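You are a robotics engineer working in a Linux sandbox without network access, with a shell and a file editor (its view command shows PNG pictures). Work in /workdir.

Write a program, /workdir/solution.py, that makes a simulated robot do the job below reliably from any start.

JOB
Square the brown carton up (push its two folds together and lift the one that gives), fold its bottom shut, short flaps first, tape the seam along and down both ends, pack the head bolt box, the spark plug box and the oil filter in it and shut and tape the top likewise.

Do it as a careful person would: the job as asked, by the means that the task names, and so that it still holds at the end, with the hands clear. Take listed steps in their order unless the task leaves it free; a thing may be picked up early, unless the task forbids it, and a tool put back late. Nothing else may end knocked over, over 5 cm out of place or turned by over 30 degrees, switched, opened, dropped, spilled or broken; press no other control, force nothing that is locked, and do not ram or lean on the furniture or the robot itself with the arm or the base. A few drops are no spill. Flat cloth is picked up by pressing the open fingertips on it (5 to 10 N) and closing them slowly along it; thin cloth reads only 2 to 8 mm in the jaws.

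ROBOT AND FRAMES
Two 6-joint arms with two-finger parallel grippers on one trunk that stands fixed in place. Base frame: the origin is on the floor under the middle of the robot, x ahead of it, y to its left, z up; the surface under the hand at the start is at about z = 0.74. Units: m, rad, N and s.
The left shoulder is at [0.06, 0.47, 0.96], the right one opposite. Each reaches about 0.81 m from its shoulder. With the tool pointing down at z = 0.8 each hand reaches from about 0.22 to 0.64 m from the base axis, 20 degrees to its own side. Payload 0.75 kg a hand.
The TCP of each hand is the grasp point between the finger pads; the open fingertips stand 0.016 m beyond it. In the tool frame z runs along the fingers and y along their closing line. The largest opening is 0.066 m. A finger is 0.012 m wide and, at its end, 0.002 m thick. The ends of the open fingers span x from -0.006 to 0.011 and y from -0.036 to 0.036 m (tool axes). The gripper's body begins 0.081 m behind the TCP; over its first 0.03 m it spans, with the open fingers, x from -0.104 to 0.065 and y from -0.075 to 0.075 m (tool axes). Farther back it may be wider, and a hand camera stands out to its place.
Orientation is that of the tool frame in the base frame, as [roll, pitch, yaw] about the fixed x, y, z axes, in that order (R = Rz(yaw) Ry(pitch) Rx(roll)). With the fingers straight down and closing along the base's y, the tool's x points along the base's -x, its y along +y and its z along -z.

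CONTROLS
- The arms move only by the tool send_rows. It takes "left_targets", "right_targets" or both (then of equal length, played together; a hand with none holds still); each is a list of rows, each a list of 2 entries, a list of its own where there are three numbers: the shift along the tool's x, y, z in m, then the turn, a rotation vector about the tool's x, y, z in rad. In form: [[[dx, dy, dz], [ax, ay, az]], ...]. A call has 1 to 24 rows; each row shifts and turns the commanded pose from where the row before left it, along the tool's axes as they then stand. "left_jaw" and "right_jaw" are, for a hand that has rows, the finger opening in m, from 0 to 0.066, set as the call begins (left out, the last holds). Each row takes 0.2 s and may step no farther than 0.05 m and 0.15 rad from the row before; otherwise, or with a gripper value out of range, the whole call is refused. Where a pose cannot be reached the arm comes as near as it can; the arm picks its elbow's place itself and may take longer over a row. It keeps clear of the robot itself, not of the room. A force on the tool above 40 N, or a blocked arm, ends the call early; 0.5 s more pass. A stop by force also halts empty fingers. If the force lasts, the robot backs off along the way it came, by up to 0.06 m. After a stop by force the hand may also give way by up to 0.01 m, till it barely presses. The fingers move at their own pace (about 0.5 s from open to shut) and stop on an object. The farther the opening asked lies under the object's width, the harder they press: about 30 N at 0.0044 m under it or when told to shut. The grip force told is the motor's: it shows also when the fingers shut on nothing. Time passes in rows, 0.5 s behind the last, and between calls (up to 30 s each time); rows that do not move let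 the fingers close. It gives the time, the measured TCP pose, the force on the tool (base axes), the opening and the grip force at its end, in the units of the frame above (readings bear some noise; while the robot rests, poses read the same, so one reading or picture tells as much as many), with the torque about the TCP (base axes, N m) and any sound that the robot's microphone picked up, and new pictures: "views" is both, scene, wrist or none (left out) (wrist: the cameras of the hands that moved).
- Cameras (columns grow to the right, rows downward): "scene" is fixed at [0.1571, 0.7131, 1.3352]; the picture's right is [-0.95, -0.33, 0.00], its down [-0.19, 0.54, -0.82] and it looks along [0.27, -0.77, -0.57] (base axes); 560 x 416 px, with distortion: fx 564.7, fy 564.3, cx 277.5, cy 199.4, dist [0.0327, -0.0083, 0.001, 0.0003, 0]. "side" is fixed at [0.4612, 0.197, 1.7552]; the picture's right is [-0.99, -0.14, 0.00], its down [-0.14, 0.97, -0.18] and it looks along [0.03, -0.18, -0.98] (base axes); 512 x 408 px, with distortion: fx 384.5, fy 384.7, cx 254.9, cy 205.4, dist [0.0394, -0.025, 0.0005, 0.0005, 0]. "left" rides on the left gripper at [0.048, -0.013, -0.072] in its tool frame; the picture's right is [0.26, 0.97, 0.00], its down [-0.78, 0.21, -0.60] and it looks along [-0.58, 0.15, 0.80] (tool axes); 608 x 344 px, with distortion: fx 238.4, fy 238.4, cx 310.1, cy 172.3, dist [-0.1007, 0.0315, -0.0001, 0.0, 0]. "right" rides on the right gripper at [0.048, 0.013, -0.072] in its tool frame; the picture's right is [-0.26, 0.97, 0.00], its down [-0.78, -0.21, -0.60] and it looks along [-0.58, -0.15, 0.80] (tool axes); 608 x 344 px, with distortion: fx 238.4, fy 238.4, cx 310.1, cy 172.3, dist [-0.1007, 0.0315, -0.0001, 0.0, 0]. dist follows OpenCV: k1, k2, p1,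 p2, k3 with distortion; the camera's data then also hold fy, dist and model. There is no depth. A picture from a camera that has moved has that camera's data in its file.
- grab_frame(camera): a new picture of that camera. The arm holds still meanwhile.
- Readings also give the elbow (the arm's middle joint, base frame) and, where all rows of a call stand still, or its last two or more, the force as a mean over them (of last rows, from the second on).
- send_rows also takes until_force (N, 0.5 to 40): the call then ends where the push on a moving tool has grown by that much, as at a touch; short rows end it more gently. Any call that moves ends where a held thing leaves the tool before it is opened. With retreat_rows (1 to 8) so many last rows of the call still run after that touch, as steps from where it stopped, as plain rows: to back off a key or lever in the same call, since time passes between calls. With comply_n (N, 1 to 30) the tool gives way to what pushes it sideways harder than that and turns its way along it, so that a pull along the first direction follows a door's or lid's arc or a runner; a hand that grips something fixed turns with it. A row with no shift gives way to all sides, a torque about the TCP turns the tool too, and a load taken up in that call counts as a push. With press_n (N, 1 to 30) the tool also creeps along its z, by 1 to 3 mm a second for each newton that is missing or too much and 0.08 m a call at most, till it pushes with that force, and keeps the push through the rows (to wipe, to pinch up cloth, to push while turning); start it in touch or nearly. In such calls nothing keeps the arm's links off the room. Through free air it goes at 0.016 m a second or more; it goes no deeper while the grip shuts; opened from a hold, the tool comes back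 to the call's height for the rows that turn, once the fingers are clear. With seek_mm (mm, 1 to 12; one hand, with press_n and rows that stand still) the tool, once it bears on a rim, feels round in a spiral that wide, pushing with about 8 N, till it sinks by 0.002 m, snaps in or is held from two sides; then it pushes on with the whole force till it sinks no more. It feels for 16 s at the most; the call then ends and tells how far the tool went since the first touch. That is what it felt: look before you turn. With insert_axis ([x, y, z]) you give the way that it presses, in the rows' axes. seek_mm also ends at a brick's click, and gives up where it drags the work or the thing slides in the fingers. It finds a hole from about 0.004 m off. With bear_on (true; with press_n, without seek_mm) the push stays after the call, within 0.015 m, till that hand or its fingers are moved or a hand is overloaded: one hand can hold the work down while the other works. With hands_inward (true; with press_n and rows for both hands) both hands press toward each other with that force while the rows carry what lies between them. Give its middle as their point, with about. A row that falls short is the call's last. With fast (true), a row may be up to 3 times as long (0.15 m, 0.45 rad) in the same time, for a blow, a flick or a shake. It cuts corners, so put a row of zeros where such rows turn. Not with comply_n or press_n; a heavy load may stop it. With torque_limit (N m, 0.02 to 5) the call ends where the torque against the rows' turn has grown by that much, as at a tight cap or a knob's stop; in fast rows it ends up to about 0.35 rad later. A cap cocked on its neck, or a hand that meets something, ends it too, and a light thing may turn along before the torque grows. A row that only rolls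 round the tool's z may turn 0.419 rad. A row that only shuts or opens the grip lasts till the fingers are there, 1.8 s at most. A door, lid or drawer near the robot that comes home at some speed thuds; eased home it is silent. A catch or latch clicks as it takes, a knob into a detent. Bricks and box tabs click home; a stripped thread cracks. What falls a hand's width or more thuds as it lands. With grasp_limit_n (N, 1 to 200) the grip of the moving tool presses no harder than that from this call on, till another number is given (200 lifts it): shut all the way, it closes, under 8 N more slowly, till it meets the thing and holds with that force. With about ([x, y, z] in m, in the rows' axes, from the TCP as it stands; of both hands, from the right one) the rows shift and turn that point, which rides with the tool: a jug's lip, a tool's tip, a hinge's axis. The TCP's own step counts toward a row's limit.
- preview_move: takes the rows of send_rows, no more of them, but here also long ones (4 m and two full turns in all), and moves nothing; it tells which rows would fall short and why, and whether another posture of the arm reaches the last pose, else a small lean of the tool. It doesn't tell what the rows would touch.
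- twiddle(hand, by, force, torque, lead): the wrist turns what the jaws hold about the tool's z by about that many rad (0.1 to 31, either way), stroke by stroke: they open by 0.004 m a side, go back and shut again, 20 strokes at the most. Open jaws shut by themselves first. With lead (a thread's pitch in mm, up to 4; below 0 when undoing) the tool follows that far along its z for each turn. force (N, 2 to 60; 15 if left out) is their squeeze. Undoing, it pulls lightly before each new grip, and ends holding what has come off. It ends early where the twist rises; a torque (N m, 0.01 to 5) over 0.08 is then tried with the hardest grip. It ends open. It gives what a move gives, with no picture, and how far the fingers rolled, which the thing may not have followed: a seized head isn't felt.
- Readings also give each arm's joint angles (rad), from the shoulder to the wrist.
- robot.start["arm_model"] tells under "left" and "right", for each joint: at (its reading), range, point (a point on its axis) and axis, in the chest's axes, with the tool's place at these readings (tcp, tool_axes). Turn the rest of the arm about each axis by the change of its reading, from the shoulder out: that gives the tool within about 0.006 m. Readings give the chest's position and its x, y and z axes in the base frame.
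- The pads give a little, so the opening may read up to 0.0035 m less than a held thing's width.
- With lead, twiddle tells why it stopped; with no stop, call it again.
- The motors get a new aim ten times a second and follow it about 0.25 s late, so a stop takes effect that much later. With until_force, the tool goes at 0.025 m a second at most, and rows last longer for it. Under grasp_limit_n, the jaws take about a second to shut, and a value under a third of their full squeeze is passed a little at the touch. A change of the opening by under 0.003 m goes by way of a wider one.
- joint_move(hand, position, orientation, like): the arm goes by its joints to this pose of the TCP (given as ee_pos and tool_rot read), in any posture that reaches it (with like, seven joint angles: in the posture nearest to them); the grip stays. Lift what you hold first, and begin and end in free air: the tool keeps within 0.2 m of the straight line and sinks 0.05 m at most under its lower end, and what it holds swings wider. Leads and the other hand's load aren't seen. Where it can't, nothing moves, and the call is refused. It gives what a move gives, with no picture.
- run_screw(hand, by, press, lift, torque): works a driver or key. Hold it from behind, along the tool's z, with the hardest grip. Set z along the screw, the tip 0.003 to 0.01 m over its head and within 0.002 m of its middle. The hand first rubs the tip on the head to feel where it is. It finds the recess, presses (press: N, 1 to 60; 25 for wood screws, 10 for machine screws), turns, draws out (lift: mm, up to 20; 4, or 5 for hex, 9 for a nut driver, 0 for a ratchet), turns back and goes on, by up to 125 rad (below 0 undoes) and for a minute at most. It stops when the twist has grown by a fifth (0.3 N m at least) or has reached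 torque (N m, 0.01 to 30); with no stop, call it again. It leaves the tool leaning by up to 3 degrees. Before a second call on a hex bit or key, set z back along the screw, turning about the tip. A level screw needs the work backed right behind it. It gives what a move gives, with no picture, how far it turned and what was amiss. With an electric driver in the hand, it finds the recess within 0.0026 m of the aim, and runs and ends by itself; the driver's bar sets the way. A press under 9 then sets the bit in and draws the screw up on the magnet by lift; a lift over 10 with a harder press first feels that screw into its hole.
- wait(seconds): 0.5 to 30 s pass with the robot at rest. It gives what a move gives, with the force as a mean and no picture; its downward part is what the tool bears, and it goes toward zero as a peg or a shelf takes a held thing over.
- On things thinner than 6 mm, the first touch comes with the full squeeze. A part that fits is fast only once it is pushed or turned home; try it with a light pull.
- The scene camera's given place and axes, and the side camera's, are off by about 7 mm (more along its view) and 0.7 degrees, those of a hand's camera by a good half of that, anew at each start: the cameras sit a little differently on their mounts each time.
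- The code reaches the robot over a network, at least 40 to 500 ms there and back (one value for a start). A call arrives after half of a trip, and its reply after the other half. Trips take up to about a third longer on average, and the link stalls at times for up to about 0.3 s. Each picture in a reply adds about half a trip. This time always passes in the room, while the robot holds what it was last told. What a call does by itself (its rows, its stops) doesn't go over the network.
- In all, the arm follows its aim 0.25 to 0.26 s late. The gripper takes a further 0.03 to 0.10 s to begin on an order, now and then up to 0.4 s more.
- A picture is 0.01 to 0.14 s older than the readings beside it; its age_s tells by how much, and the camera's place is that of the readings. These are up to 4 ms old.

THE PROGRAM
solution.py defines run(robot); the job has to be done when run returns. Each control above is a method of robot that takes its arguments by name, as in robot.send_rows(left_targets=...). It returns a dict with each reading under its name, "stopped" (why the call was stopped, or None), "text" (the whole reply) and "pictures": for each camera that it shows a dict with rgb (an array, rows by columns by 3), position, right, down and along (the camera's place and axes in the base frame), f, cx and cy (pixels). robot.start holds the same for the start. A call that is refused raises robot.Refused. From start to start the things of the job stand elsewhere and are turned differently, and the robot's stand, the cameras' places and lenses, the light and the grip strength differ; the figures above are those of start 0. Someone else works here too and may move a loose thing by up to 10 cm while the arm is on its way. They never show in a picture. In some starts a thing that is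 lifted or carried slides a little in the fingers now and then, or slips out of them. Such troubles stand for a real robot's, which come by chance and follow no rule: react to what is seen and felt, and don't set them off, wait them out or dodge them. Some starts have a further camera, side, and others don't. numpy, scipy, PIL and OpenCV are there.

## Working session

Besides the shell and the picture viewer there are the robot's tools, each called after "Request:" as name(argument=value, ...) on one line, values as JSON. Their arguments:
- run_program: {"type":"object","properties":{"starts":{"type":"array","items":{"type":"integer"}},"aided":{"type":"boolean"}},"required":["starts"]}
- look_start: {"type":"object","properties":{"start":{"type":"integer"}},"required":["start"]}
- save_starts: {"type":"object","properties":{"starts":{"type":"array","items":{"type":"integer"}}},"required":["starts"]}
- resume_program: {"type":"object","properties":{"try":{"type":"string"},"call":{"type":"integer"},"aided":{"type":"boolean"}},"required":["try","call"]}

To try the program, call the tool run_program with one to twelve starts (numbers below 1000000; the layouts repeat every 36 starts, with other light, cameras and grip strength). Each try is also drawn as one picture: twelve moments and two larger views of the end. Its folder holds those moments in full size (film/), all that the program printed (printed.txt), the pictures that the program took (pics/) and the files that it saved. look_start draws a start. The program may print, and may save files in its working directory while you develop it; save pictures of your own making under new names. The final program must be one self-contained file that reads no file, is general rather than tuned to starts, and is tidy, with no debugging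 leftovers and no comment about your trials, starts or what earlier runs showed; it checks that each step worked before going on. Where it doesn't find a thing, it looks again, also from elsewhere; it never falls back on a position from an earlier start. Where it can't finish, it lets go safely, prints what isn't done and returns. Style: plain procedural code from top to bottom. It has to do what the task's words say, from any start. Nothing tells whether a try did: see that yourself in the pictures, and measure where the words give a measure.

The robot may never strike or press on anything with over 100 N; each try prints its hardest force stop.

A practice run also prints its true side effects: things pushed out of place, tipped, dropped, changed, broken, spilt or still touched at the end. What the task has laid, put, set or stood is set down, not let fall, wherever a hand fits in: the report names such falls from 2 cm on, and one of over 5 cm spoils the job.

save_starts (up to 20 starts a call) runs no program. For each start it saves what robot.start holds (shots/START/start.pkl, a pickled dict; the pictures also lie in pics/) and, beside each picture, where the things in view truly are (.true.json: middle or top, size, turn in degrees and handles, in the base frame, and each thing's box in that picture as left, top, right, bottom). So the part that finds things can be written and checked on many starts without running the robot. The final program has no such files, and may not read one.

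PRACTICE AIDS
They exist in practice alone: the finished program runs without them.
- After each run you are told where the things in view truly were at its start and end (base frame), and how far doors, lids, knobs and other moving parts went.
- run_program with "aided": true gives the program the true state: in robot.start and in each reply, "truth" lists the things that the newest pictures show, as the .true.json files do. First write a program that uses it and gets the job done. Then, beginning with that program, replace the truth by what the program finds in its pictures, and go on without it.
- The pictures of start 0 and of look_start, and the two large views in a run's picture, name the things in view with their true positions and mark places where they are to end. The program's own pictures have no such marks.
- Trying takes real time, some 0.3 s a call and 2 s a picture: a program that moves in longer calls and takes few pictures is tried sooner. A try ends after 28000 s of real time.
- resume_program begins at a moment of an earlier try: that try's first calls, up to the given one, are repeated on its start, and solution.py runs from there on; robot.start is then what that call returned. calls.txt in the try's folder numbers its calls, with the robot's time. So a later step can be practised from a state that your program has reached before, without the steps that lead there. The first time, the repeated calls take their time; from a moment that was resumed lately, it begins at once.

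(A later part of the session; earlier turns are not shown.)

View /workdir/v/a.png

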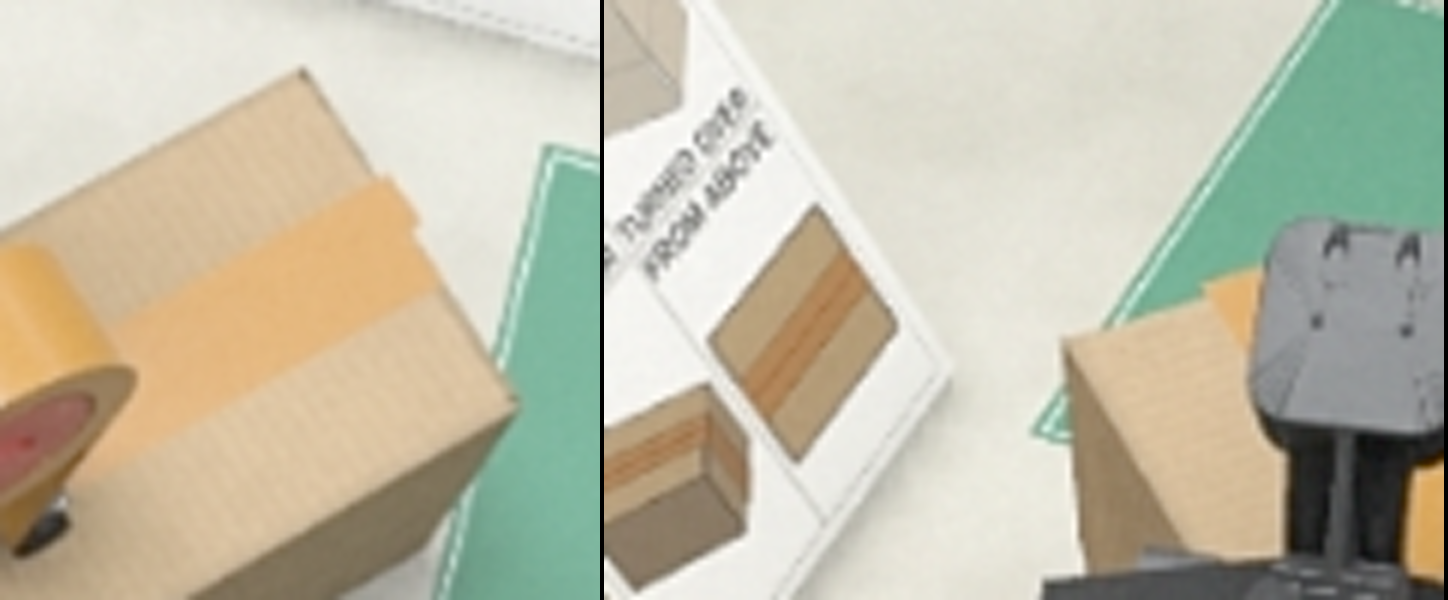

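```bash
cd /workdir; ls; wc -l dev/*.py; cat dev/base.py
```

```text
an1.py
an2.py
an3.py
an4.py
cal.pkl
crop.py
dev
lay.py
mk.py
mont.py
off.py
pics
runs
shots
show.sh
solution.py
start0
t1.py
t2.py
t3.py
v
  190 dev/base.py
   17 dev/e1.py
   19 dev/e10.py
   52 dev/e11.py
   14 dev/e12.py
   31 dev/e2.py
   25 dev/e3.py
   40 dev/e4.py
   39 dev/e5.py
   50 dev/e6.py
   61 dev/e7.py
   34 dev/e8.py
   68 dev/e9.py
   23 dev/kin.py
   46 dev/lib0.py
   58 dev/lib1.py
   22 dev/vis0.py
  789 total
import numpy as np, cv2, time
from scipy.spatial.transform import Rotation as Rot
from scipy.optimize import least_squares
from scipy.ndimage import map_coordinates
EX,EY,EZ=np.eye(3)
TABLE=0.74
def A(*v): return np.array(v,float)
rad=np.radians
def rpy(v): return Rot.from_euler('xyz', v).as_matrix()
def rv(v): return Rot.from_rotvec(v).as_matrix()
def logm(R): return Rot.from_matrix(R).as_rotvec()
def unit(v):
    v=np.asarray(v,float); return v/np.linalg.norm(v)
def frame(z, x):
    z=unit(z); x=np.asarray(x,float); x=unit(x-z*(x@z)); return np.column_stack([x,np.cross(z,x),z])
def Rz(a): c,s=np.cos(a),np.sin(a); return np.array([[c,-s,0],[s,c,0],[0,0,1.]])
def Ry(a): c,s=np.cos(a),np.sin(a); return np.array([[c,0,s],[0,1,0],[-s,0,c]])
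def Rx(a): c,s=np.cos(a),np.sin(a); return np.array([[1.,0,0],[0,c,-s],[0,s,c]])
def tool(az,el,spin=0): return Rz(rad(az))@Ry(rad(90+el))@Rz(rad(spin))
def tip(p,R): return (np.array(p)-0.016*R[:,2],R)
SHOULDER={'left':A(0.06,0.47,0.9605),'right':A(0.06,-0.47,0.9605)}
UP,FORE,HAND,BEND=0.30594,0.30,0.20,0.1974
LO=A(-3.054,-1.815,0.035,-3.054,-1.8326,-3.054); HI=A(3.054,1.2217,3.1067,3.054,2.199,3.054)
def fk(h,q):
    s=1 if h=='right' else -1
    B=Rz(s*q[0]); e=SHOULDER[h]+B@Ry(q[1]+BEND)[:,2]*UP
    F=B@Ry(q[1]+q[2]); w=e+F[:,2]*FORE
    R=F@Rz(s*q[3])@Ry(q[4])@Rz(s*q[5])
    return w+R[:,2]*HAND,R,e,w
def ik(h,p,R,near=None):
    s=1 if h=='right' else -1
    d=np.asarray(p)-R[:,2]*HAND-SHOULDER[h]; L=np.linalg.norm(d)
    az=np.arctan2(d[1],d[0]); r=np.hypot(d[0],d[1])
    c=(L*L-UP*UP-FORE*FORE)/(2*UP*FORE)
    if abs(c)>1: return None
    el=np.arccos(c); a=np.arctan2(r,d[2])-np.arctan2(FORE*np.sin(el),UP+FORE*np.cos(el))
    M=(Rz(az)@Ry(a+el)).T@R
    q5=np.arccos(np.clip(M[2,2],-1,1)); q4=np.arctan2(M[1,2],M[0,2]); q6=np.arctan2(M[2,1],-M[2,0])
    q=A(s*az,a-BEND,el+BEND,s*q4,q5,s*q6)
    if near is None: return q
    f=q+A(0,0,0,np.pi,-2*q5,np.pi)
    for v in (q,f): v[[3,5]]-=2*np.pi*np.round((v-near)[[3,5]]/(2*np.pi))
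    return min((q,f),key=lambda v:np.abs(v-near).sum())
S={'log':open('log.txt','w') if __name__!='__main__' else None}
S['csv']=S['log'] and open('q.txt','w')
def log(*a):
    print(*a,file=S['log'],flush=True)
OFF={'left':np.zeros(6),'right':np.zeros(6)}
def qread(h,r=None):
    r=r or S['r']; q=A(*r[h+'_joint angles'])[[0,1,3,4,5,6]]
    q2=ik(h,A(*r[h+'_ee_pos']),rpy(r[h+'_tool_rot']),q)
    return q if q2 is None or np.abs(q2-q).max()>0.03 else q2
def pose(h,r=None): return fk(h,qread(h,r)+OFF[h])[:2]
def play(q): return A(0.0035,0.0135+0.012*abs(np.sin(q[1]+BEND)),0.008,0.003,0.004,0.003)
def reset(h,cmd=None):
    q=qread(h); r=S['r']
    S[h]=dict(cmd=cmd or (A(*r[h+'_ee_pos']),rpy(r[h+'_tool_rot'])),q=q,s=np.zeros(6),aim=pose(h),bias=np.zeros(6))
def init(robot):
    S['robot']=robot; S['r']=robot.start
    for h in ('left','right'): reset(h)
def jump(h,p,R,near=None):
    q=ik(h,p,R,near)-OFF[h]; pc,Rc=fk(h,q)[:2]
    S['r']=S['robot'].joint_move(hand=h,position=pc.tolist(),orientation=Rot.from_matrix(Rc).as_euler('xyz').tolist(),like=np.insert(q,2,0).tolist())
    reset(h,(pc,Rc)); S[h]['s']=np.clip((q-S[h]['q'])/play(q),-1,1)
    log('jump',h,S['r']['clock'],np.round((pose(h)[0]-p)*1000))
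def between(a,b,t): return a[0]+(b[0]-a[0])*t,a[1]@rv(logm(a[1].T@b[1])*t)
def path(ways,step=0.035,turn=0.11,jaws={},tag='',**kw):
    robot=S['robot']; P={h:[S[h]['aim']] for h in ways}
    for k in range(len(next(iter(ways.values())))):
        n=1
        for h in ways:
            p,R=ways[h][k]; p0,R0=P[h][-1]
            n=max(n,int(np.ceil(np.linalg.norm(p-p0)/step-1e-6)),int(np.ceil(np.linalg.norm(logm(R0.T@R))/turn-1e-6)))
        for h in ways:
            a=P[h][-1]; P[h]+=[between(a,ways[h][k],(i+1)/n) for i in range(n)]
    rows={h:[] for h in ways}; st={h:dict(S[h]) for h in ways}
    for i in range(1,len(next(iter(P.values())))):
        new={}; n=1
        for h in ways:
            t=st[h]; q=ik(h,*P[h][i],t['q']+OFF[h])
            if q is None: log('UNREACHABLE',h,np.round(P[h][i][0],3)); raise RuntimeError('reach')
            q=q-OFF[h]; t['s']=np.clip(t['s']+(q-t['q'])/0.001,-1,1); t['q']=q; t['aim']=P[h][i]
            new[h]=fk(h,q+play(q)*t['s']+t['bias'])[:2]; c=t['cmd']
            n=max(n,int(np.linalg.norm(new[h][0]-c[0])/0.0495)+1,int(np.linalg.norm(logm(c[1].T@new[h][1]))/0.149)+1)
        for h in ways:
            c=st[h]['cmd']; R=c[1]; w=logm(R.T@new[h][1])/n
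            for k in range(n): rows[h].append([(R.T@(new[h][0]-c[0])/n).tolist(),w.tolist()]); R=R@rv(w)
            st[h]['cmd']=new[h]
    n=len(next(iter(rows.values()))); bad=False
    for i in range(0,n,24):
        a={h+'_targets':rows[h][i:i+24] for h in rows}
        for h in jaws: a[h+'_jaw']=jaws[h]
        k2=dict(kw)
        if i+24<n: k2.pop('views',None)
        r=robot.send_rows(**a,**k2); S['r']=r
        extra=[l for l in r['text'].split('\n') if not l.startswith(('left_','right_','clock','chest','right joints','left joints','stops so'))]
        if extra: log('TEXT',extra)
        if r['stopped'] or 'out of reach' in r['text']: bad=True; break
    for h in ways:
        S[h]=st[h]; p,R=S[h]['aim']; m=pose(h)
        log(tag,h[0],'t',r['clock'],'at',np.round(m[0],3),'err',np.round((m[0]-p)*1000).astype(int),'rot',np.round(np.degrees(logm(m[1]@R.T)),1),'F',np.round(r[h+'_ft_force']).astype(int),'gap',r[h+'_finger_gap'])
        if not bad: print(h[0],tag or '-',*np.round(np.r_[S[h]['q'],S[h]['s'],ik(h,*S[h]['cmd'],S[h]['q']),qread(h),r[h+'_ft_force']],5),file=S['csv'],flush=True)
        if bad: reset(h)
    return r
def go(goals,**kw): return path({h:[g] for h,g in goals.items()},**kw)
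def aim(h,d=0): return (S[h]['aim'][0]+d,S[h]['aim'][1])
def settle(*hands,**kw):
    for h in hands:
        t=S[h]; e=t['q']-qread(h); big=np.abs(e)>0.0015
        t['bias']=t['bias']+np.where(big,e,0); t['s']=np.where(big,np.sign(e),t['s'])
    return go({h:aim(h) for h in hands},**kw)
TR={}
def truth(r=None):
    r=r or S['r']
    for t in r.get('truth') or []: TR[t['name']]=t
    return TR
def snap(cam='side',tag=''):
    r=S['robot'].grab_frame(camera=cam); T={t['name']:t for t in r.get('truth') or []}; TR.update(T)
    c=T.get('brown carton',{})
    log('##',tag,c.get('centre'),c.get('yaw'),c.get('tilt'),' '.join('%s=%d'%(''.join(w[0] for w in n[13:].replace(' flap','').replace('bottom','B').replace('top','T').split()),t['now']) for n,t in sorted(T.items()) if 'now' in t))
    for n,t in T.items():
        if 'tape' in n and S.get('gunlog'): log('   ',{k:v for k,v in t.items() if k not in ('box','size')})
    return r
def learn(*hands):
    for h in hands: S[h]['bias']=S[h]['bias']+S[h]['q']-qread(h)
def fly(goals,**kw):
    r=go(goals,**kw); learn(*goals); return r
def touch(h,d,force=5,**kw):
    r=go({h:aim(h,d)},step=0.004,until_force=force,tag='touch',**kw)
    return r['stopped']
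def lag(h,d): return (S[h]['aim'][0]-pose(h)[0])@d
def feel(dirs,most,step=0.004,limit=0.0035):
    """advance the hands in small steps until each lags; returns hand -> contact position"""
    hit={}; base={h:lag(h,d) for h,d in dirs.items()}
    for k in range(int(most/step+0.5)):
        live={h:d for h,d in dirs.items() if h not in hit}
        if not live: break
        go({h:aim(h,d*step) for h,d in live.items()},tag='feel')
        for h,d in live.items():
            if lag(h,d)-base[h]>limit: hit[h]=pose(h)[0]
    return hit
import pickle,base64
class Counter:
    def __init__(s,r,n): s._r=r; s.n=n
    def __getattr__(s,k):
        v=getattr(s._r,k)
        if k in ('start','Refused'): return v
        def f(*a,**kw):
            s.n+=1; return v(*a,**kw)
        return f
K={}
def mark(name):
    st=dict(left=S['left'],right=S['right'],OFF=OFF,K=K,TR=TR,n=S['robot'].n,name=name,r={k:v for k,v in S['r'].items() if k not in ('pictures','truth')})
    pickle.dump(st,open(f'mark_{name}.pkl','wb')); log('MARK',name,S['robot'].n)
def begin(robot):
    st=pickle.loads(base64.b64decode(RESUME)) if RESUME else None
    init(Counter(robot,st['n'] if st else 0))
    if not st: return None
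    S['left'],S['right'],S['r']=st['left'],st['right'],st['r']; OFF.update(st['OFF']); K.update(st['K']); TR.update(st['TR'])
    return st['name']
def stages(robot,fs):
    at=begin(robot); names=[f.__name__ for f in fs]
    for f in fs[names.index(at)+1 if at else 0:]:
        f(); mark(f.__name__)
def dense(ps,step=0.03,turn=0.1):
    out=[ps[0]]
    for b in ps[1:]:
        a=out[-1]; n=int(max(np.linalg.norm(b[0]-a[0])/step,np.linalg.norm(logm(a[1].T@b[1]))/turn))+1
        out+=[between(a,b,(i+1)/n) for i in range(n)]
    return out
def follow(h,ps,q):
    m=9
    for p,R in dense(ps):
        q=ik(h,p,R,q)
        if q is None: return -9,None
        m=min(m,(q-LO).min(),(HI-q).min(),abs(q[4])-0.15,q[2]-BEND-0.25)
    return m,q
def branch(h,ps):
    q=ik(h,*ps[0])
    if q is None: return -9,None
    f=q+A(0,0,0,np.pi,-2*q[4],np.pi); f[[3,5]]=(f[[3,5]]+np.pi)%(2*np.pi)-np.pi
    return max(((follow(h,ps,v)[0],v) for v in (q,f)),key=lambda t:t[0])
def ready(h,ps,jaw=None):
    m,q=branch(h,ps); m2,q2=follow(h,[S[h]['aim']]+ps,S[h]['q']+OFF[h]); log('ready',h,round(m,2),round(m2,2),None if q is None else np.degrees(q).round())
    if m2<min(m,0.2)-0.02:
        side=1 if h=='left' else -1; p,R=aim(h); park=A(0.36,0.18 if side>0 else -0.47,1.08)
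        way=[(p-0.05*R[:,2],R),(park,R)]
        if follow(h,[aim(h)]+way,S[h]['q']+OFF[h])[0]<0.03: way=[(p-0.05*R[:,2],R),(A(p[0],p[1]+side*0.12,max(p[2],1.05)),R)]
        path({h:way}); jump(h,park,ps[0][1],q)
    fly({h:ps[0]},jaws={} if jaw is None else {h:jaw})
```

```bash
cd /workdir; cat dev/e9.py dev/e11.py dev/e12.py; cat mk.py show.sh
```

```text
def stood(): pass
def track(steps,**kw): return path({h:[s[h] for s in steps] for h in steps[0]},**kw)
def upright():
    a,b=A(*TR['brown carton left wall']['centre']),A(*TR['brown carton right wall']['centre']); c=(a+b)/2; u=unit((b-a)*A(1,1,0)); w=np.cross(EZ,u)
    return c,u,w,np.degrees(np.arctan2(u[1],u[0]))
def pad(p,R,n,s=0,gap=0):
    lift=0.006*abs(n@R[:,0])+0.002*(max(0,-s*n@R[:,1]) if s else abs(n@R[:,1]))
    return p+n*lift-R@A(0,s*gap/2,0.016),R
def flap(hinge,inward,a,r,out=0):
    t=rad(a); n=EZ*np.sin(t)-inward*np.cos(t)
    return hinge+r*(inward*np.sin(t)+EZ*np.cos(t))+(0.002+out)*n,n
def pinched():
    c,u,w,yaw=upright(); G=0.06; T=rad(25)
    def at(a,b):
        out={}
        for h,i in (('left',u),('right',-u)):
            z=i*np.sin(T)-EZ*np.cos(T); y=i*np.cos(T)+EZ*np.sin(T)
            out[h]=(c+(a-0.112)*i+(0.047+b)*EZ-G/2*y-0.016*z,frame(z,-w))
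        return out
    seq=[at(-0.04,0.11),at(-0.025,0.06)]+[at(r*np.sin(rad(a))-0.004*np.cos(rad(a)),r*np.cos(rad(a))+0.004*np.sin(rad(a))) for a in range(0,91,10) for r in [0.06-0.028*a/90]]+[at(0.032,-0.007)]
    for h in ('left','right'): ready(h,[s[h] for s in seq],G)
    fly(seq[1]); snap('side','near'); track(seq[2:],step=0.012); settle('left','right'); snap('side','down')
    for g in (0.035,0.018):
        go({h:aim(h) for h in seq[0]},jaws={'left':g,'right':g}); snap('side',g)
    S['robot'].wait(seconds=20); snap('scene','held')
    go({h:aim(h) for h in seq[0]},jaws={'left':0.05,'right':0.05})
    go({h:aim(h,-0.11*aim(h)[1][:,2]) for h in seq[0]},step=0.015); snap('side','free')
def shut():
    c,u,w,yaw=upright(); RL=frame(tool(yaw+20,42)[:,2],-w); RR=frame(tool(yaw+180+12,42)[:,2],-w)
    def at(a,r,out=0):
        return {h:(lambda p,n:pad(p,R,n))(*flap(c-s*0.077*w+0.0505*EZ,s*w,a,r,out)) for h,s,R in (('left',1,RL),('right',-1,RR))}
    seq=[at(0,0.13,0.03),at(0,0.062,0.024)]+[at(a,0.062-max(0,a-60)*0.0004) for a in range(0,91,10)]
    for h in ('left','right'): ready(h,[s[h] for s in seq],0)
    fly(seq[1]); settle('left','right'); snap('side','near'); track(seq[2:6],step=0.012); snap('side',30); track(seq[6:9],step=0.012); snap('side',60); track(seq[9:],step=0.012); settle('left','right')
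    feel({'left':-EZ,'right':-EZ},0.02,step=0.003,limit=0.002); snap('side','both'); snap('scene')
    S['robot'].wait(seconds=15)
def straddle(c,u,w,az,z,at=0): return (lambda R:(c+at*u+(0.0525+z+0.006*abs(R[2,0]))*EZ-0.016*R[:,2],R))(tool(az,35))
def held():
    c,u,w,yaw=upright(); K['c']=c,u,w,yaw
    seq=[straddle(c,u,w,yaw+30,z,-0.03) for z in (0.07,0.055,0.002)]
    fly({'right':aim('right',0.08*EZ+0.02*w),'left':aim('left',0.08*EZ-0.02*w)},step=0.015); snap('side','free'); fly({'right':aim('right',0.02*EZ+0.1*u)})
    ready('left',seq,0.066); fly({'left':seq[1]}); snap('side','over'); go({'left':seq[2]},step=0.01); settle('left'); snap('side','down')
    path({'left':[straddle(c,u,w,yaw+a,0.002,-0.03+0.025*(a-30)/27) for a in (40,50,57)]},step=0.01)
    feel({'left':-EZ},0.02,step=0.003,limit=0.004); snap('side','pressed')
    snap('scene')
def gun(cam='scene',tag=''):
    r=snap(cam,tag); g=TR['red tape gun']; p,R=pose('right'); c=A(*g['centre']); h=A(*g['handles'][0])
    log('   gun',g['centre'],g['yaw'],g['tilt'],'in tool: c',np.round(R.T@(c-p)*1000),'h',np.round(R.T@(h-p)*1000),[n for n in TR if 'carton' not in n and 'cloth' not in n and n not in K['names']])
    return r
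def inhand():
    g=TR['red tape gun']; p,R=pose('right'); h=R.T@(A(*g['handles'][0])-p); c=R.T@(A(*g['centre'])-p)
    d=np.arctan2(-(c-h)[0],(c-h)[2]); X=Ry(-d)@np.column_stack([EZ,EY,-EX]); K['X']=X; K['roller']=h+X@A(0.2355,-0.033,0); log('inhand',np.degrees(d))
def gunpose(c,lean,t=-EY):
    l=rad(lean); x=-EZ*np.cos(l)-t*np.sin(l); y=-t*np.cos(l)+EZ*np.sin(l); R=np.column_stack([x,y,np.cross(x,y)])@K['X'].T
    return c-R@K['roller'],R
def armed():
    K['names']=list(TR); g=TR['red tape gun']; Gr=Rz(rad(g['yaw'])); Gp=A(*g['centre'])
    R=tool(g['yaw'],90); p=Gp+Gr@A(-0.10,-0.017,0.010)
    fly({'right':aim('right',0.05*EZ-0.1*EY)})
    ready('right',[(p+0.25*EZ,R),(p,R)],0.066)
    fly({'right':(p+0.05*EZ,R)})
    fly({'right':(p,R)},step=0.015)
    go({'right':aim('right')},jaws={'right':0}); S['r']=S['robot'].wait(seconds=1); gun('right')
    path({'right':[(p+Gr@A(0.18*(1-np.cos(a)),0,0.28*np.sin(a)),R) for a in rad(np.arange(10,91,10))]},step=0.025); gun('right')
    q=A(0.52,-0.44,1.06)
    fly({'right':(q,tool(0,22))}); gun('side')
    fly({'right':(q,tool(0,48))}); gun('side'); inhand()
def run(robot): stages(robot,[stood,pinched,shut,held])
def upright():
    t=TR['brown carton']; yaw=t['yaw']; u=Rz(rad(yaw))[:,0]; w=np.cross(EZ,u); b=rad(TR['brown carton left wall']['now'])
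    return A(*t['centre'])+0.077*(w*np.sin(b)+u*np.cos(b)),u,w,yaw
def ends(c,yaw,half,el=35):
    u=Rz(rad(yaw))[:,0]
    return {h:pad(c-s*half*u,tool(yaw+90-90*s,50+5*s),-s*u) for h,s in (('left',1),('right',-1))}
def turned():
    c,u,w,yaw=upright(); c1=c+0.005*EZ; c2=A(0.41,-0.15,c1[2])
    fly({'right':aim('right',0.08*EZ+0.02*w),'left':aim('left',0.08*EZ-0.02*w)},step=0.015)
    fly({'right':aim('right',0.02*EZ+0.14*u),'left':aim('left',0.02*EZ-0.14*u)})
    seq=[ends(c1+0.12*EZ,yaw,0.16),ends(c1,yaw,0.135),ends(c1,yaw,0.107)]+[ends(c1+(c2-c1)*t+0.015*EZ,yaw+(-45-yaw)*t,0.107) for t in np.linspace(0,1,7)]+[ends(c2-0.002*EZ,-45,0.107),ends(c2,-45,0.135)]
    for h in ('left','right'): ready(h,[s[h] for s in seq],0.066)
    fly(seq[1]); go(seq[2],step=0.006); snap('side','held'); track(seq[3:-2],step=0.015); snap('side','turned'); go(seq[-2],step=0.006); go(seq[-1],step=0.006)
    fly({'left':aim('left',0.12*EZ),'right':aim('right',A(-0.06,-0.08,0.10))}); snap('side','free')
def held():
    c,u,w,yaw=upright(); K['c']=c,u,w,yaw
    seq=[straddle(c,u,w,yaw-35,z,-0.03) for z in (0.09,0.055,0.002)]
    ready('left',seq,0.066); fly({'left':seq[1]}); go({'left':seq[2]},step=0.01); settle('left')
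    feel({'left':-EZ},0.02,step=0.003,limit=0.004); snap('side','pressed')
def inhand():
    g=TR['red tape gun']; p,R=pose('right'); h=R.T@(A(*g['handles'][0])-p); c=R.T@(A(*g['centre'])-p)
    d=np.arctan2((c-h)[0],(c-h)[2]); X=Rz(np.pi)@Ry(-d)@np.column_stack([EZ,EY,-EX]); K['X']=X; K['roller']=h+X@A(0.2355,-0.033,0); log('inhand',np.degrees(d))
def armed():
    K['names']=list(TR); g=TR['red tape gun']; Gr=Rz(rad(g['yaw'])); Gp=A(*g['centre'])
    p=Gp+Gr@A(-0.10,-0.017,0.010)
    for off in (0,3,-3,6,-6,9,-9):
        R=tool(g['yaw']+off,90,180)
        if abs(ik('right',p,R)[5])<2.97: break
    ready('right',[(p+0.25*EZ,R),(p,R)],0.066)
    fly({'right':(p+0.05*EZ,R)})
    fly({'right':(p,R)},step=0.015)
    go({'right':aim('right')},jaws={'right':0}); S['r']=S['robot'].wait(seconds=1); gun('right')
    path({'right':[(p+Gr@A(0.12*(1-np.cos(a)),0,0.30*np.sin(a)),Rz(rad(g['yaw']))@Ry(rad(10)*np.sin(a))@Rz(-rad(g['yaw']))@R) for a in rad(np.arange(10,91,10))]},step=0.025); gun('side'); inhand()
def both(tag): gun('scene',tag); S['robot'].grab_frame(camera='side')
def G(a,z,lean):
    c,u,w,yaw=K['c']; return gunpose(c-a*u+(0.0525+z)*EZ,lean,-u)
def near():
    r=0.0125; p,R=aim('right'); q=S['right']['q']; goal=G(-0.17,0.0,5); d=ik('right',*goal)[5]-q[5]; log(np.degrees(q).round(),np.degrees(d))
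    path({'right':[(p,Rz(-d*t)@R) for t in (0.2,0.4,0.6,0.8)]})
    fly({'right':goal}); gun('side'); inhand()
    fly({'right':G(-0.145,-0.05,5)},step=0.02); settle('right'); both('near')
def started():
    r=0.0125
    go({'right':G(-0.114-r+0.008,-0.05,5)},step=0.004); both('touch')
    go({'right':G(-0.114-r+0.008,-0.004,5)},step=0.005); both('up')
    path({'right':[G(-0.114-(r-0.006)*np.cos(a),(r-0.006)*np.sin(a),5+5*a) for a in rad(A(30,60,90))]+[G(-0.07,r-0.006,12)]},step=0.005); both('over')
def laid():
    r=0.0125
    p,R=aim('left'); path({'left':[(p-0.02*R[:,2]+0.02*EZ,R),(p-0.16*R[:,2]+0.02*EZ,R)]},step=0.02); both('left gone')
    go({'right':G(0.0,r-0.006,30)},step=0.008); both('mid')
    go({'right':G(0.09,r-0.006,42)},step=0.008); both('end')
def run(robot): stages(robot,[shut,turned,held,armed,near,started,laid])
def probe():
    r=0.0125; feel({'left':-EZ},0.006,step=0.003,limit=0.02)
    for lean,d in ((5,0.016),(5,0.026),(-12,0.016),(-12,0.026),(-28,0.016),(-28,0.026)):
        log('--- lean',lean,d)
        go({'right':G(-0.114-r-0.005,-0.055,lean)},step=0.01); go({'right':G(-0.114-r+d,-0.055,lean)},step=0.005); w=S['robot'].wait(seconds=1); log([l for l in w['text'].split('\n') if 'heard' in l])
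        r2=go({'right':G(-0.114-r+d,-0.02,lean)},step=0.005); gun('side')
        if 'rip' in r2['text'].split('heard')[-1] and 'heard' in r2['text']: break
        go({'right':G(-0.114-r-0.005,-0.02,lean)},step=0.01)
    K['d']=d; K['lean']=lean
def over():
    r=0.0125; d=K['d']; l=K['lean']
    go({'right':G(-0.114-r+d,-0.004,l)},step=0.005)
    path({'right':[G(-0.114-(r-d)*np.cos(a),(r-0.008)*np.sin(a),l+(10-l)*a/3) for a in rad(A(30,60,90))]+[G(-0.07,r-0.008,12)]},step=0.005); both('over')
def run(robot): stages(robot,[near,probe,over,laid])
#!/usr/bin/env python3
# mk.py files... [@run:mark]
import sys,base64,pickle,glob
out='';res='RESUME=None\n'
for a in sys.argv[1:]:
    if a.startswith('@'):
        run,m=a[1:].split(':'); d=sorted(glob.glob(f'/workdir/runs/{run}*'))[-1]; b=open(f'{d}/mark_{m}.pkl','rb').read()
        res='RESUME=%r\n'%base64.b64encode(b).decode(); print('resume',d.split('/')[-1],pickle.loads(b)['n'])
    else: out+=open(f'/workdir/dev/{a}.py').read()
open('/workdir/solution.py','w').write(res+out); compile(res+out,'s','exec')
#!/bin/bash
# show.sh cols scale [grep pattern] [skip]
R=${RUN:-$(ls -d /workdir/runs/* | tail -1)}
cut -c1-${W:-170} $R/log.txt | sed 's/(the readings are from.*//' | tail -n ${N:-70}
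grep -A12 Traceback $R/printed.txt
python3 /workdir/mont.py /workdir/v/a.png ${1:-4} ${2:-0.7} $(ls $R/pics/*.png | grep -v '/000_' | grep -E "${3:-.}" | tail -n ${4:-16})
```

```bash
cd /workdir; ls runs | tail -5; ls runs/045*/ ; cut -c1-190 runs/045*/log.txt | tail -70; cat runs/045*/calls.txt | tail -20 | cut -c1-200; ls v
```

```text
041_start24
042_start24
043_start24
044_start24
045_start24
calls.txt
film
film.png
log.txt
mark_laid.pkl
mark_over.pkl
mark_probe.pkl
pics
printed.txt
q.txt
solution.py
feel l t 212.7 at [ 0.38  -0.126  0.939] err [-2 -3 14] rot [-0.9 -0.7 -0.1] F [ 3 -2 15] gap 0.0659
feel l t 213.5 at [ 0.381 -0.126  0.939] err [-1 -4 17] rot [-1.2 -0.7 -0.1] F [ 4 -5 15] gap 0.0659
--- lean 5 0.016
 r t 214.6 at [ 0.506 -0.257  1.115] err [-1 -3  2] rot [-0.  -0.2  0.4] F [14  5  2] gap 0.0216
 r t 216.2 at [ 0.494 -0.248  1.117] err [ 2 -9  3] rot [-1.3 -1.4  1. ] F [15  2  1] gap 0.0216
[]
 r t 219.9 at [ 0.491 -0.249  1.153] err [ 0 -9  5] rot [-1.3 -1.6  1. ] F [ -8  -8 -13] gap 0.0216
##  [0.352, -0.21, 0.866] -42.0 90 bB=90 bT=0 bw=92 fB=90 fT=0 lB=96 lT=0 lw=87 rB=90 rw=87
   gun [0.517, -0.269, 1.05] -48.0 89 in tool: c [ 64. -20.  85.] h [ 6. -2. 12.] []
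 r t 221.4 at [ 0.504 -0.257  1.152] err [-3 -3  4] rot [ 0.4 -0.3  0.4] F [-13  -3 -12] gap 0.0216
--- lean 5 0.026
 r t 222.8 at [ 0.505 -0.257  1.115] err [-2 -3  2] rot [ 0.4 -0.   0.1] F [14  6  3] gap 0.0216
 r t 224.9 at [ 0.488 -0.243  1.116] err [  4 -10   3] rot [-1.6 -1.9  1.1] F [15  2  1] gap 0.0219
[]
 r t 228.6 at [ 0.486 -0.242  1.151] err [ 2 -9  3] rot [-1.5 -1.9  1.3] F [ -7  -8 -13] gap 0.0219
##  [0.352, -0.21, 0.866] -42.0 90 bB=90 bT=0 bw=92 fB=90 fT=0 lB=96 lT=0 lw=87 rB=90 rw=87
   gun [0.514, -0.265, 1.049] -46.0 89 in tool: c [ 64. -22.  84.] h [ 6. -2. 12.] []
 r t 230.2 at [ 0.505 -0.256  1.152] err [-2 -2  4] rot [ 0.6 -0.4  0.4] F [-11  -3 -12] gap 0.0216
--- lean -12 0.016
 r t 232.7 at [ 0.561 -0.307  1.102] err [ 0 -4  3] rot [-0.2 -0.7  0.4] F [-14  -2 -11] gap 0.0216
 r t 234.4 at [ 0.548 -0.297  1.101] err [ 3 -8  1] rot [-1.1 -1.7  0.5] F [18  0  2] gap 0.0216
[]
 r t 238.2 at [ 0.547 -0.296  1.136] err [ 1 -8  1] rot [-1.1 -2.   0.9] F [-13  -4 -12] gap 0.0216
##  [0.352, -0.21, 0.866] -42.0 90 bB=90 bT=0 bw=92 fB=90 fT=0 lB=96 lT=0 lw=87 rB=90 rw=87
   gun [0.549, -0.294, 1.029] 142.0 89 in tool: c [ 62. -18.  85.] h [ 3. -1. 12.] []
 r t 239.6 at [ 0.56  -0.306  1.136] err [-1 -4  2] rot [-0.3 -0.8  0.7] F [-15  -1 -14] gap 0.0216
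--- lean -12 0.026
 r t 241.1 at [ 0.562 -0.307  1.099] err [ 1 -5  0] rot [-0.2 -0.7  0. ] F [17  2  1] gap 0.0216
 r t 243.1 at [ 0.541 -0.292  1.102] err [  3 -11   2] rot [-1.2 -2.   0.6] F [18 -1  2] gap 0.0219
[]
 r t 246.8 at [ 0.541 -0.29   1.137] err [ 3 -9  2] rot [-1.2 -2.3  1.1] F [-12  -5 -13] gap 0.0219
##  [0.352, -0.21, 0.866] -42.0 90 bB=90 bT=0 bw=92 fB=90 fT=0 lB=96 lT=0 lw=87 rB=90 rw=87
   gun [0.546, -0.291, 1.029] 142.0 90 in tool: c [ 63. -22.  85.] h [ 5. -2. 12.] []
 r t 248.5 at [ 0.56  -0.306  1.138] err [-1 -3  3] rot [-0.2 -0.8  0.5] F [-14  -1 -13] gap 0.0219
--- lean -28 0.016
 r t 251.3 at [ 0.608 -0.348  1.069] err [ 1 -5  1] rot [-0.4 -1.3  0.3] F [-19   2 -11] gap 0.0219
 r t 253.0 at [ 0.595 -0.337  1.069] err [ 3 -8  1] rot [-0.6 -1.9  0.4] F [22 -3  1] gap 0.0216
[]
 r t 256.7 at [ 0.594 -0.337  1.103] err [ 2 -7  0] rot [-0.9 -2.   0.7] F [-18  -2 -12] gap 0.0216
##  [0.352, -0.21, 0.866] -42.0 90 bB=90 bT=0 bw=92 fB=90 fT=0 lB=96 lT=0 lw=87 rB=90 rw=87
   gun [0.575, -0.315, 1.0] 140.0 89 in tool: c [ 62. -19.  85.] h [ 3. -1. 12.] []
 r t 258.1 at [ 0.607 -0.348  1.104] err [ 0 -4  1] rot [-0.3 -1.   0.5] F [-21   1 -14] gap 0.0219
--- lean -28 0.026
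 r t 259.6 at [ 0.609 -0.349  1.067] err [ 2 -5 -1] rot [-0.3 -1.1  0.5] F [24  0  1] gap 0.0219
 r t 261.7 at [ 0.589 -0.334  1.068] err [  5 -11   0] rot [-1.1 -2.4  0.5] F [22 -4  1] gap 0.0219
[]
 r t 265.3 at [ 0.588 -0.332  1.104] err [ 4 -9  1] rot [-1.1 -2.9  0.9] F [-17  -4 -11] gap 0.0219
##  [0.352, -0.21, 0.866] -42.0 90 bB=90 bT=0 bw=92 fB=90 fT=0 lB=96 lT=0 lw=87 rB=90 rw=87
   gun [0.572, -0.312, 1.0] 139.0 90 in tool: c [ 62. -21.  85.] h [ 3. -1. 13.] []
 r t 267.0 at [ 0.609 -0.348  1.103] err [ 1 -4  0] rot [-0.3 -1.1  0.4] F [-21   1 -13] gap 0.0219
MARK probe 168
 r t 269.1 at [ 0.589 -0.333  1.118] err [  5 -10  -1] rot [-0.8 -2.1  0.3] F [25 -3  4] gap 0.0221
TEXT ['heard: rip, rip']
 r t 279.4 at [ 0.437 -0.196  1.182] err [-2 -4 10] rot [ 1.  -1.1  0.3] F [10  6  7] gap 0.0216
## over [0.352, -0.21, 0.866] -42.0 90 bB=90 bT=0 bw=92 fB=90 fT=0 lB=96 lT=0 lw=87 rB=90 rw=87
   gun [0.471, -0.223, 1.079] -41.0 90 in tool: c [ 67. -20.  87.] h [ 8. -2. 14.] []
MARK over 173
 l t 282.3 at [0.351 0.005 1.027] err [-2  0 -7] rot [ 1.2  0.5 -0.6] F [ 7 -9 -1] gap 0.0659
## left gone [0.352, -0.21, 0.866] -42.0 90 bB=90 bT=0 bw=92 fB=90 fT=0 lB=96 lT=0 lw=87 rB=90 rw=87
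   gun [0.471, -0.223, 1.079] -41.0 90 in tool: c [ 67. -20.  87.] h [ 8. -3. 14.] []
TEXT ['heard: rip, rip, rip']
 r t 287.2 at [ 0.333 -0.101  1.164] err [ 2 -6  9] rot [0.9 0.  0.4] F [ 0 -6 -4] gap 0.0216
## mid [0.352, -0.21, 0.866] -42.0 90 bB=90 bT=0 bw=92 fB=90 fT=0 lB=96 lT=0 lw=87 rB=90 rw=87
   gun [0.388, -0.15, 1.078] -43.0 90 in tool: c [ 69. -22.  88.] h [10. -5. 15.] []
TEXT ['heard: rip, rip']
 r t 291.9 at [ 0.235 -0.008  1.137] err [ 6 -5  7] rot [-0.3  0.4  0.4] F [  1 -13  -5] gap 0.0216
## end [0.352, -0.21, 0.866] -42.0 90 bB=90 bT=0 bw=92 fB=90 fT=0 lB=96 lT=0 lw=87 rB=90 rw=87
   gun [0.303, -0.071, 1.069] -44.0 89 in tool: c [ 69. -23.  88.] h [ 9. -6. 16.] []
MARK laid 182
163 259.6 s send_rows
164 261.7 s send_rows
165 263.3 s wait
166 265.3 s send_rows
167 265.5 s grab_frame
168 267.0 s send_rows
169 269.1 s send_rows
170 274.5 s send_rows
171 279.4 s send_rows
172 279.5 s grab_frame
173 279.7 s grab_frame
174 282.3 s send_rows
175 282.4 s grab_frame
176 282.6 s grab_frame
177 287.2 s send_rows
178 287.4 s grab_frame
179 287.6 s grab_frame
180 291.9 s send_rows
181 292.1 s grab_frame
182 292.3 s grab_frame
a.png
b.png
```

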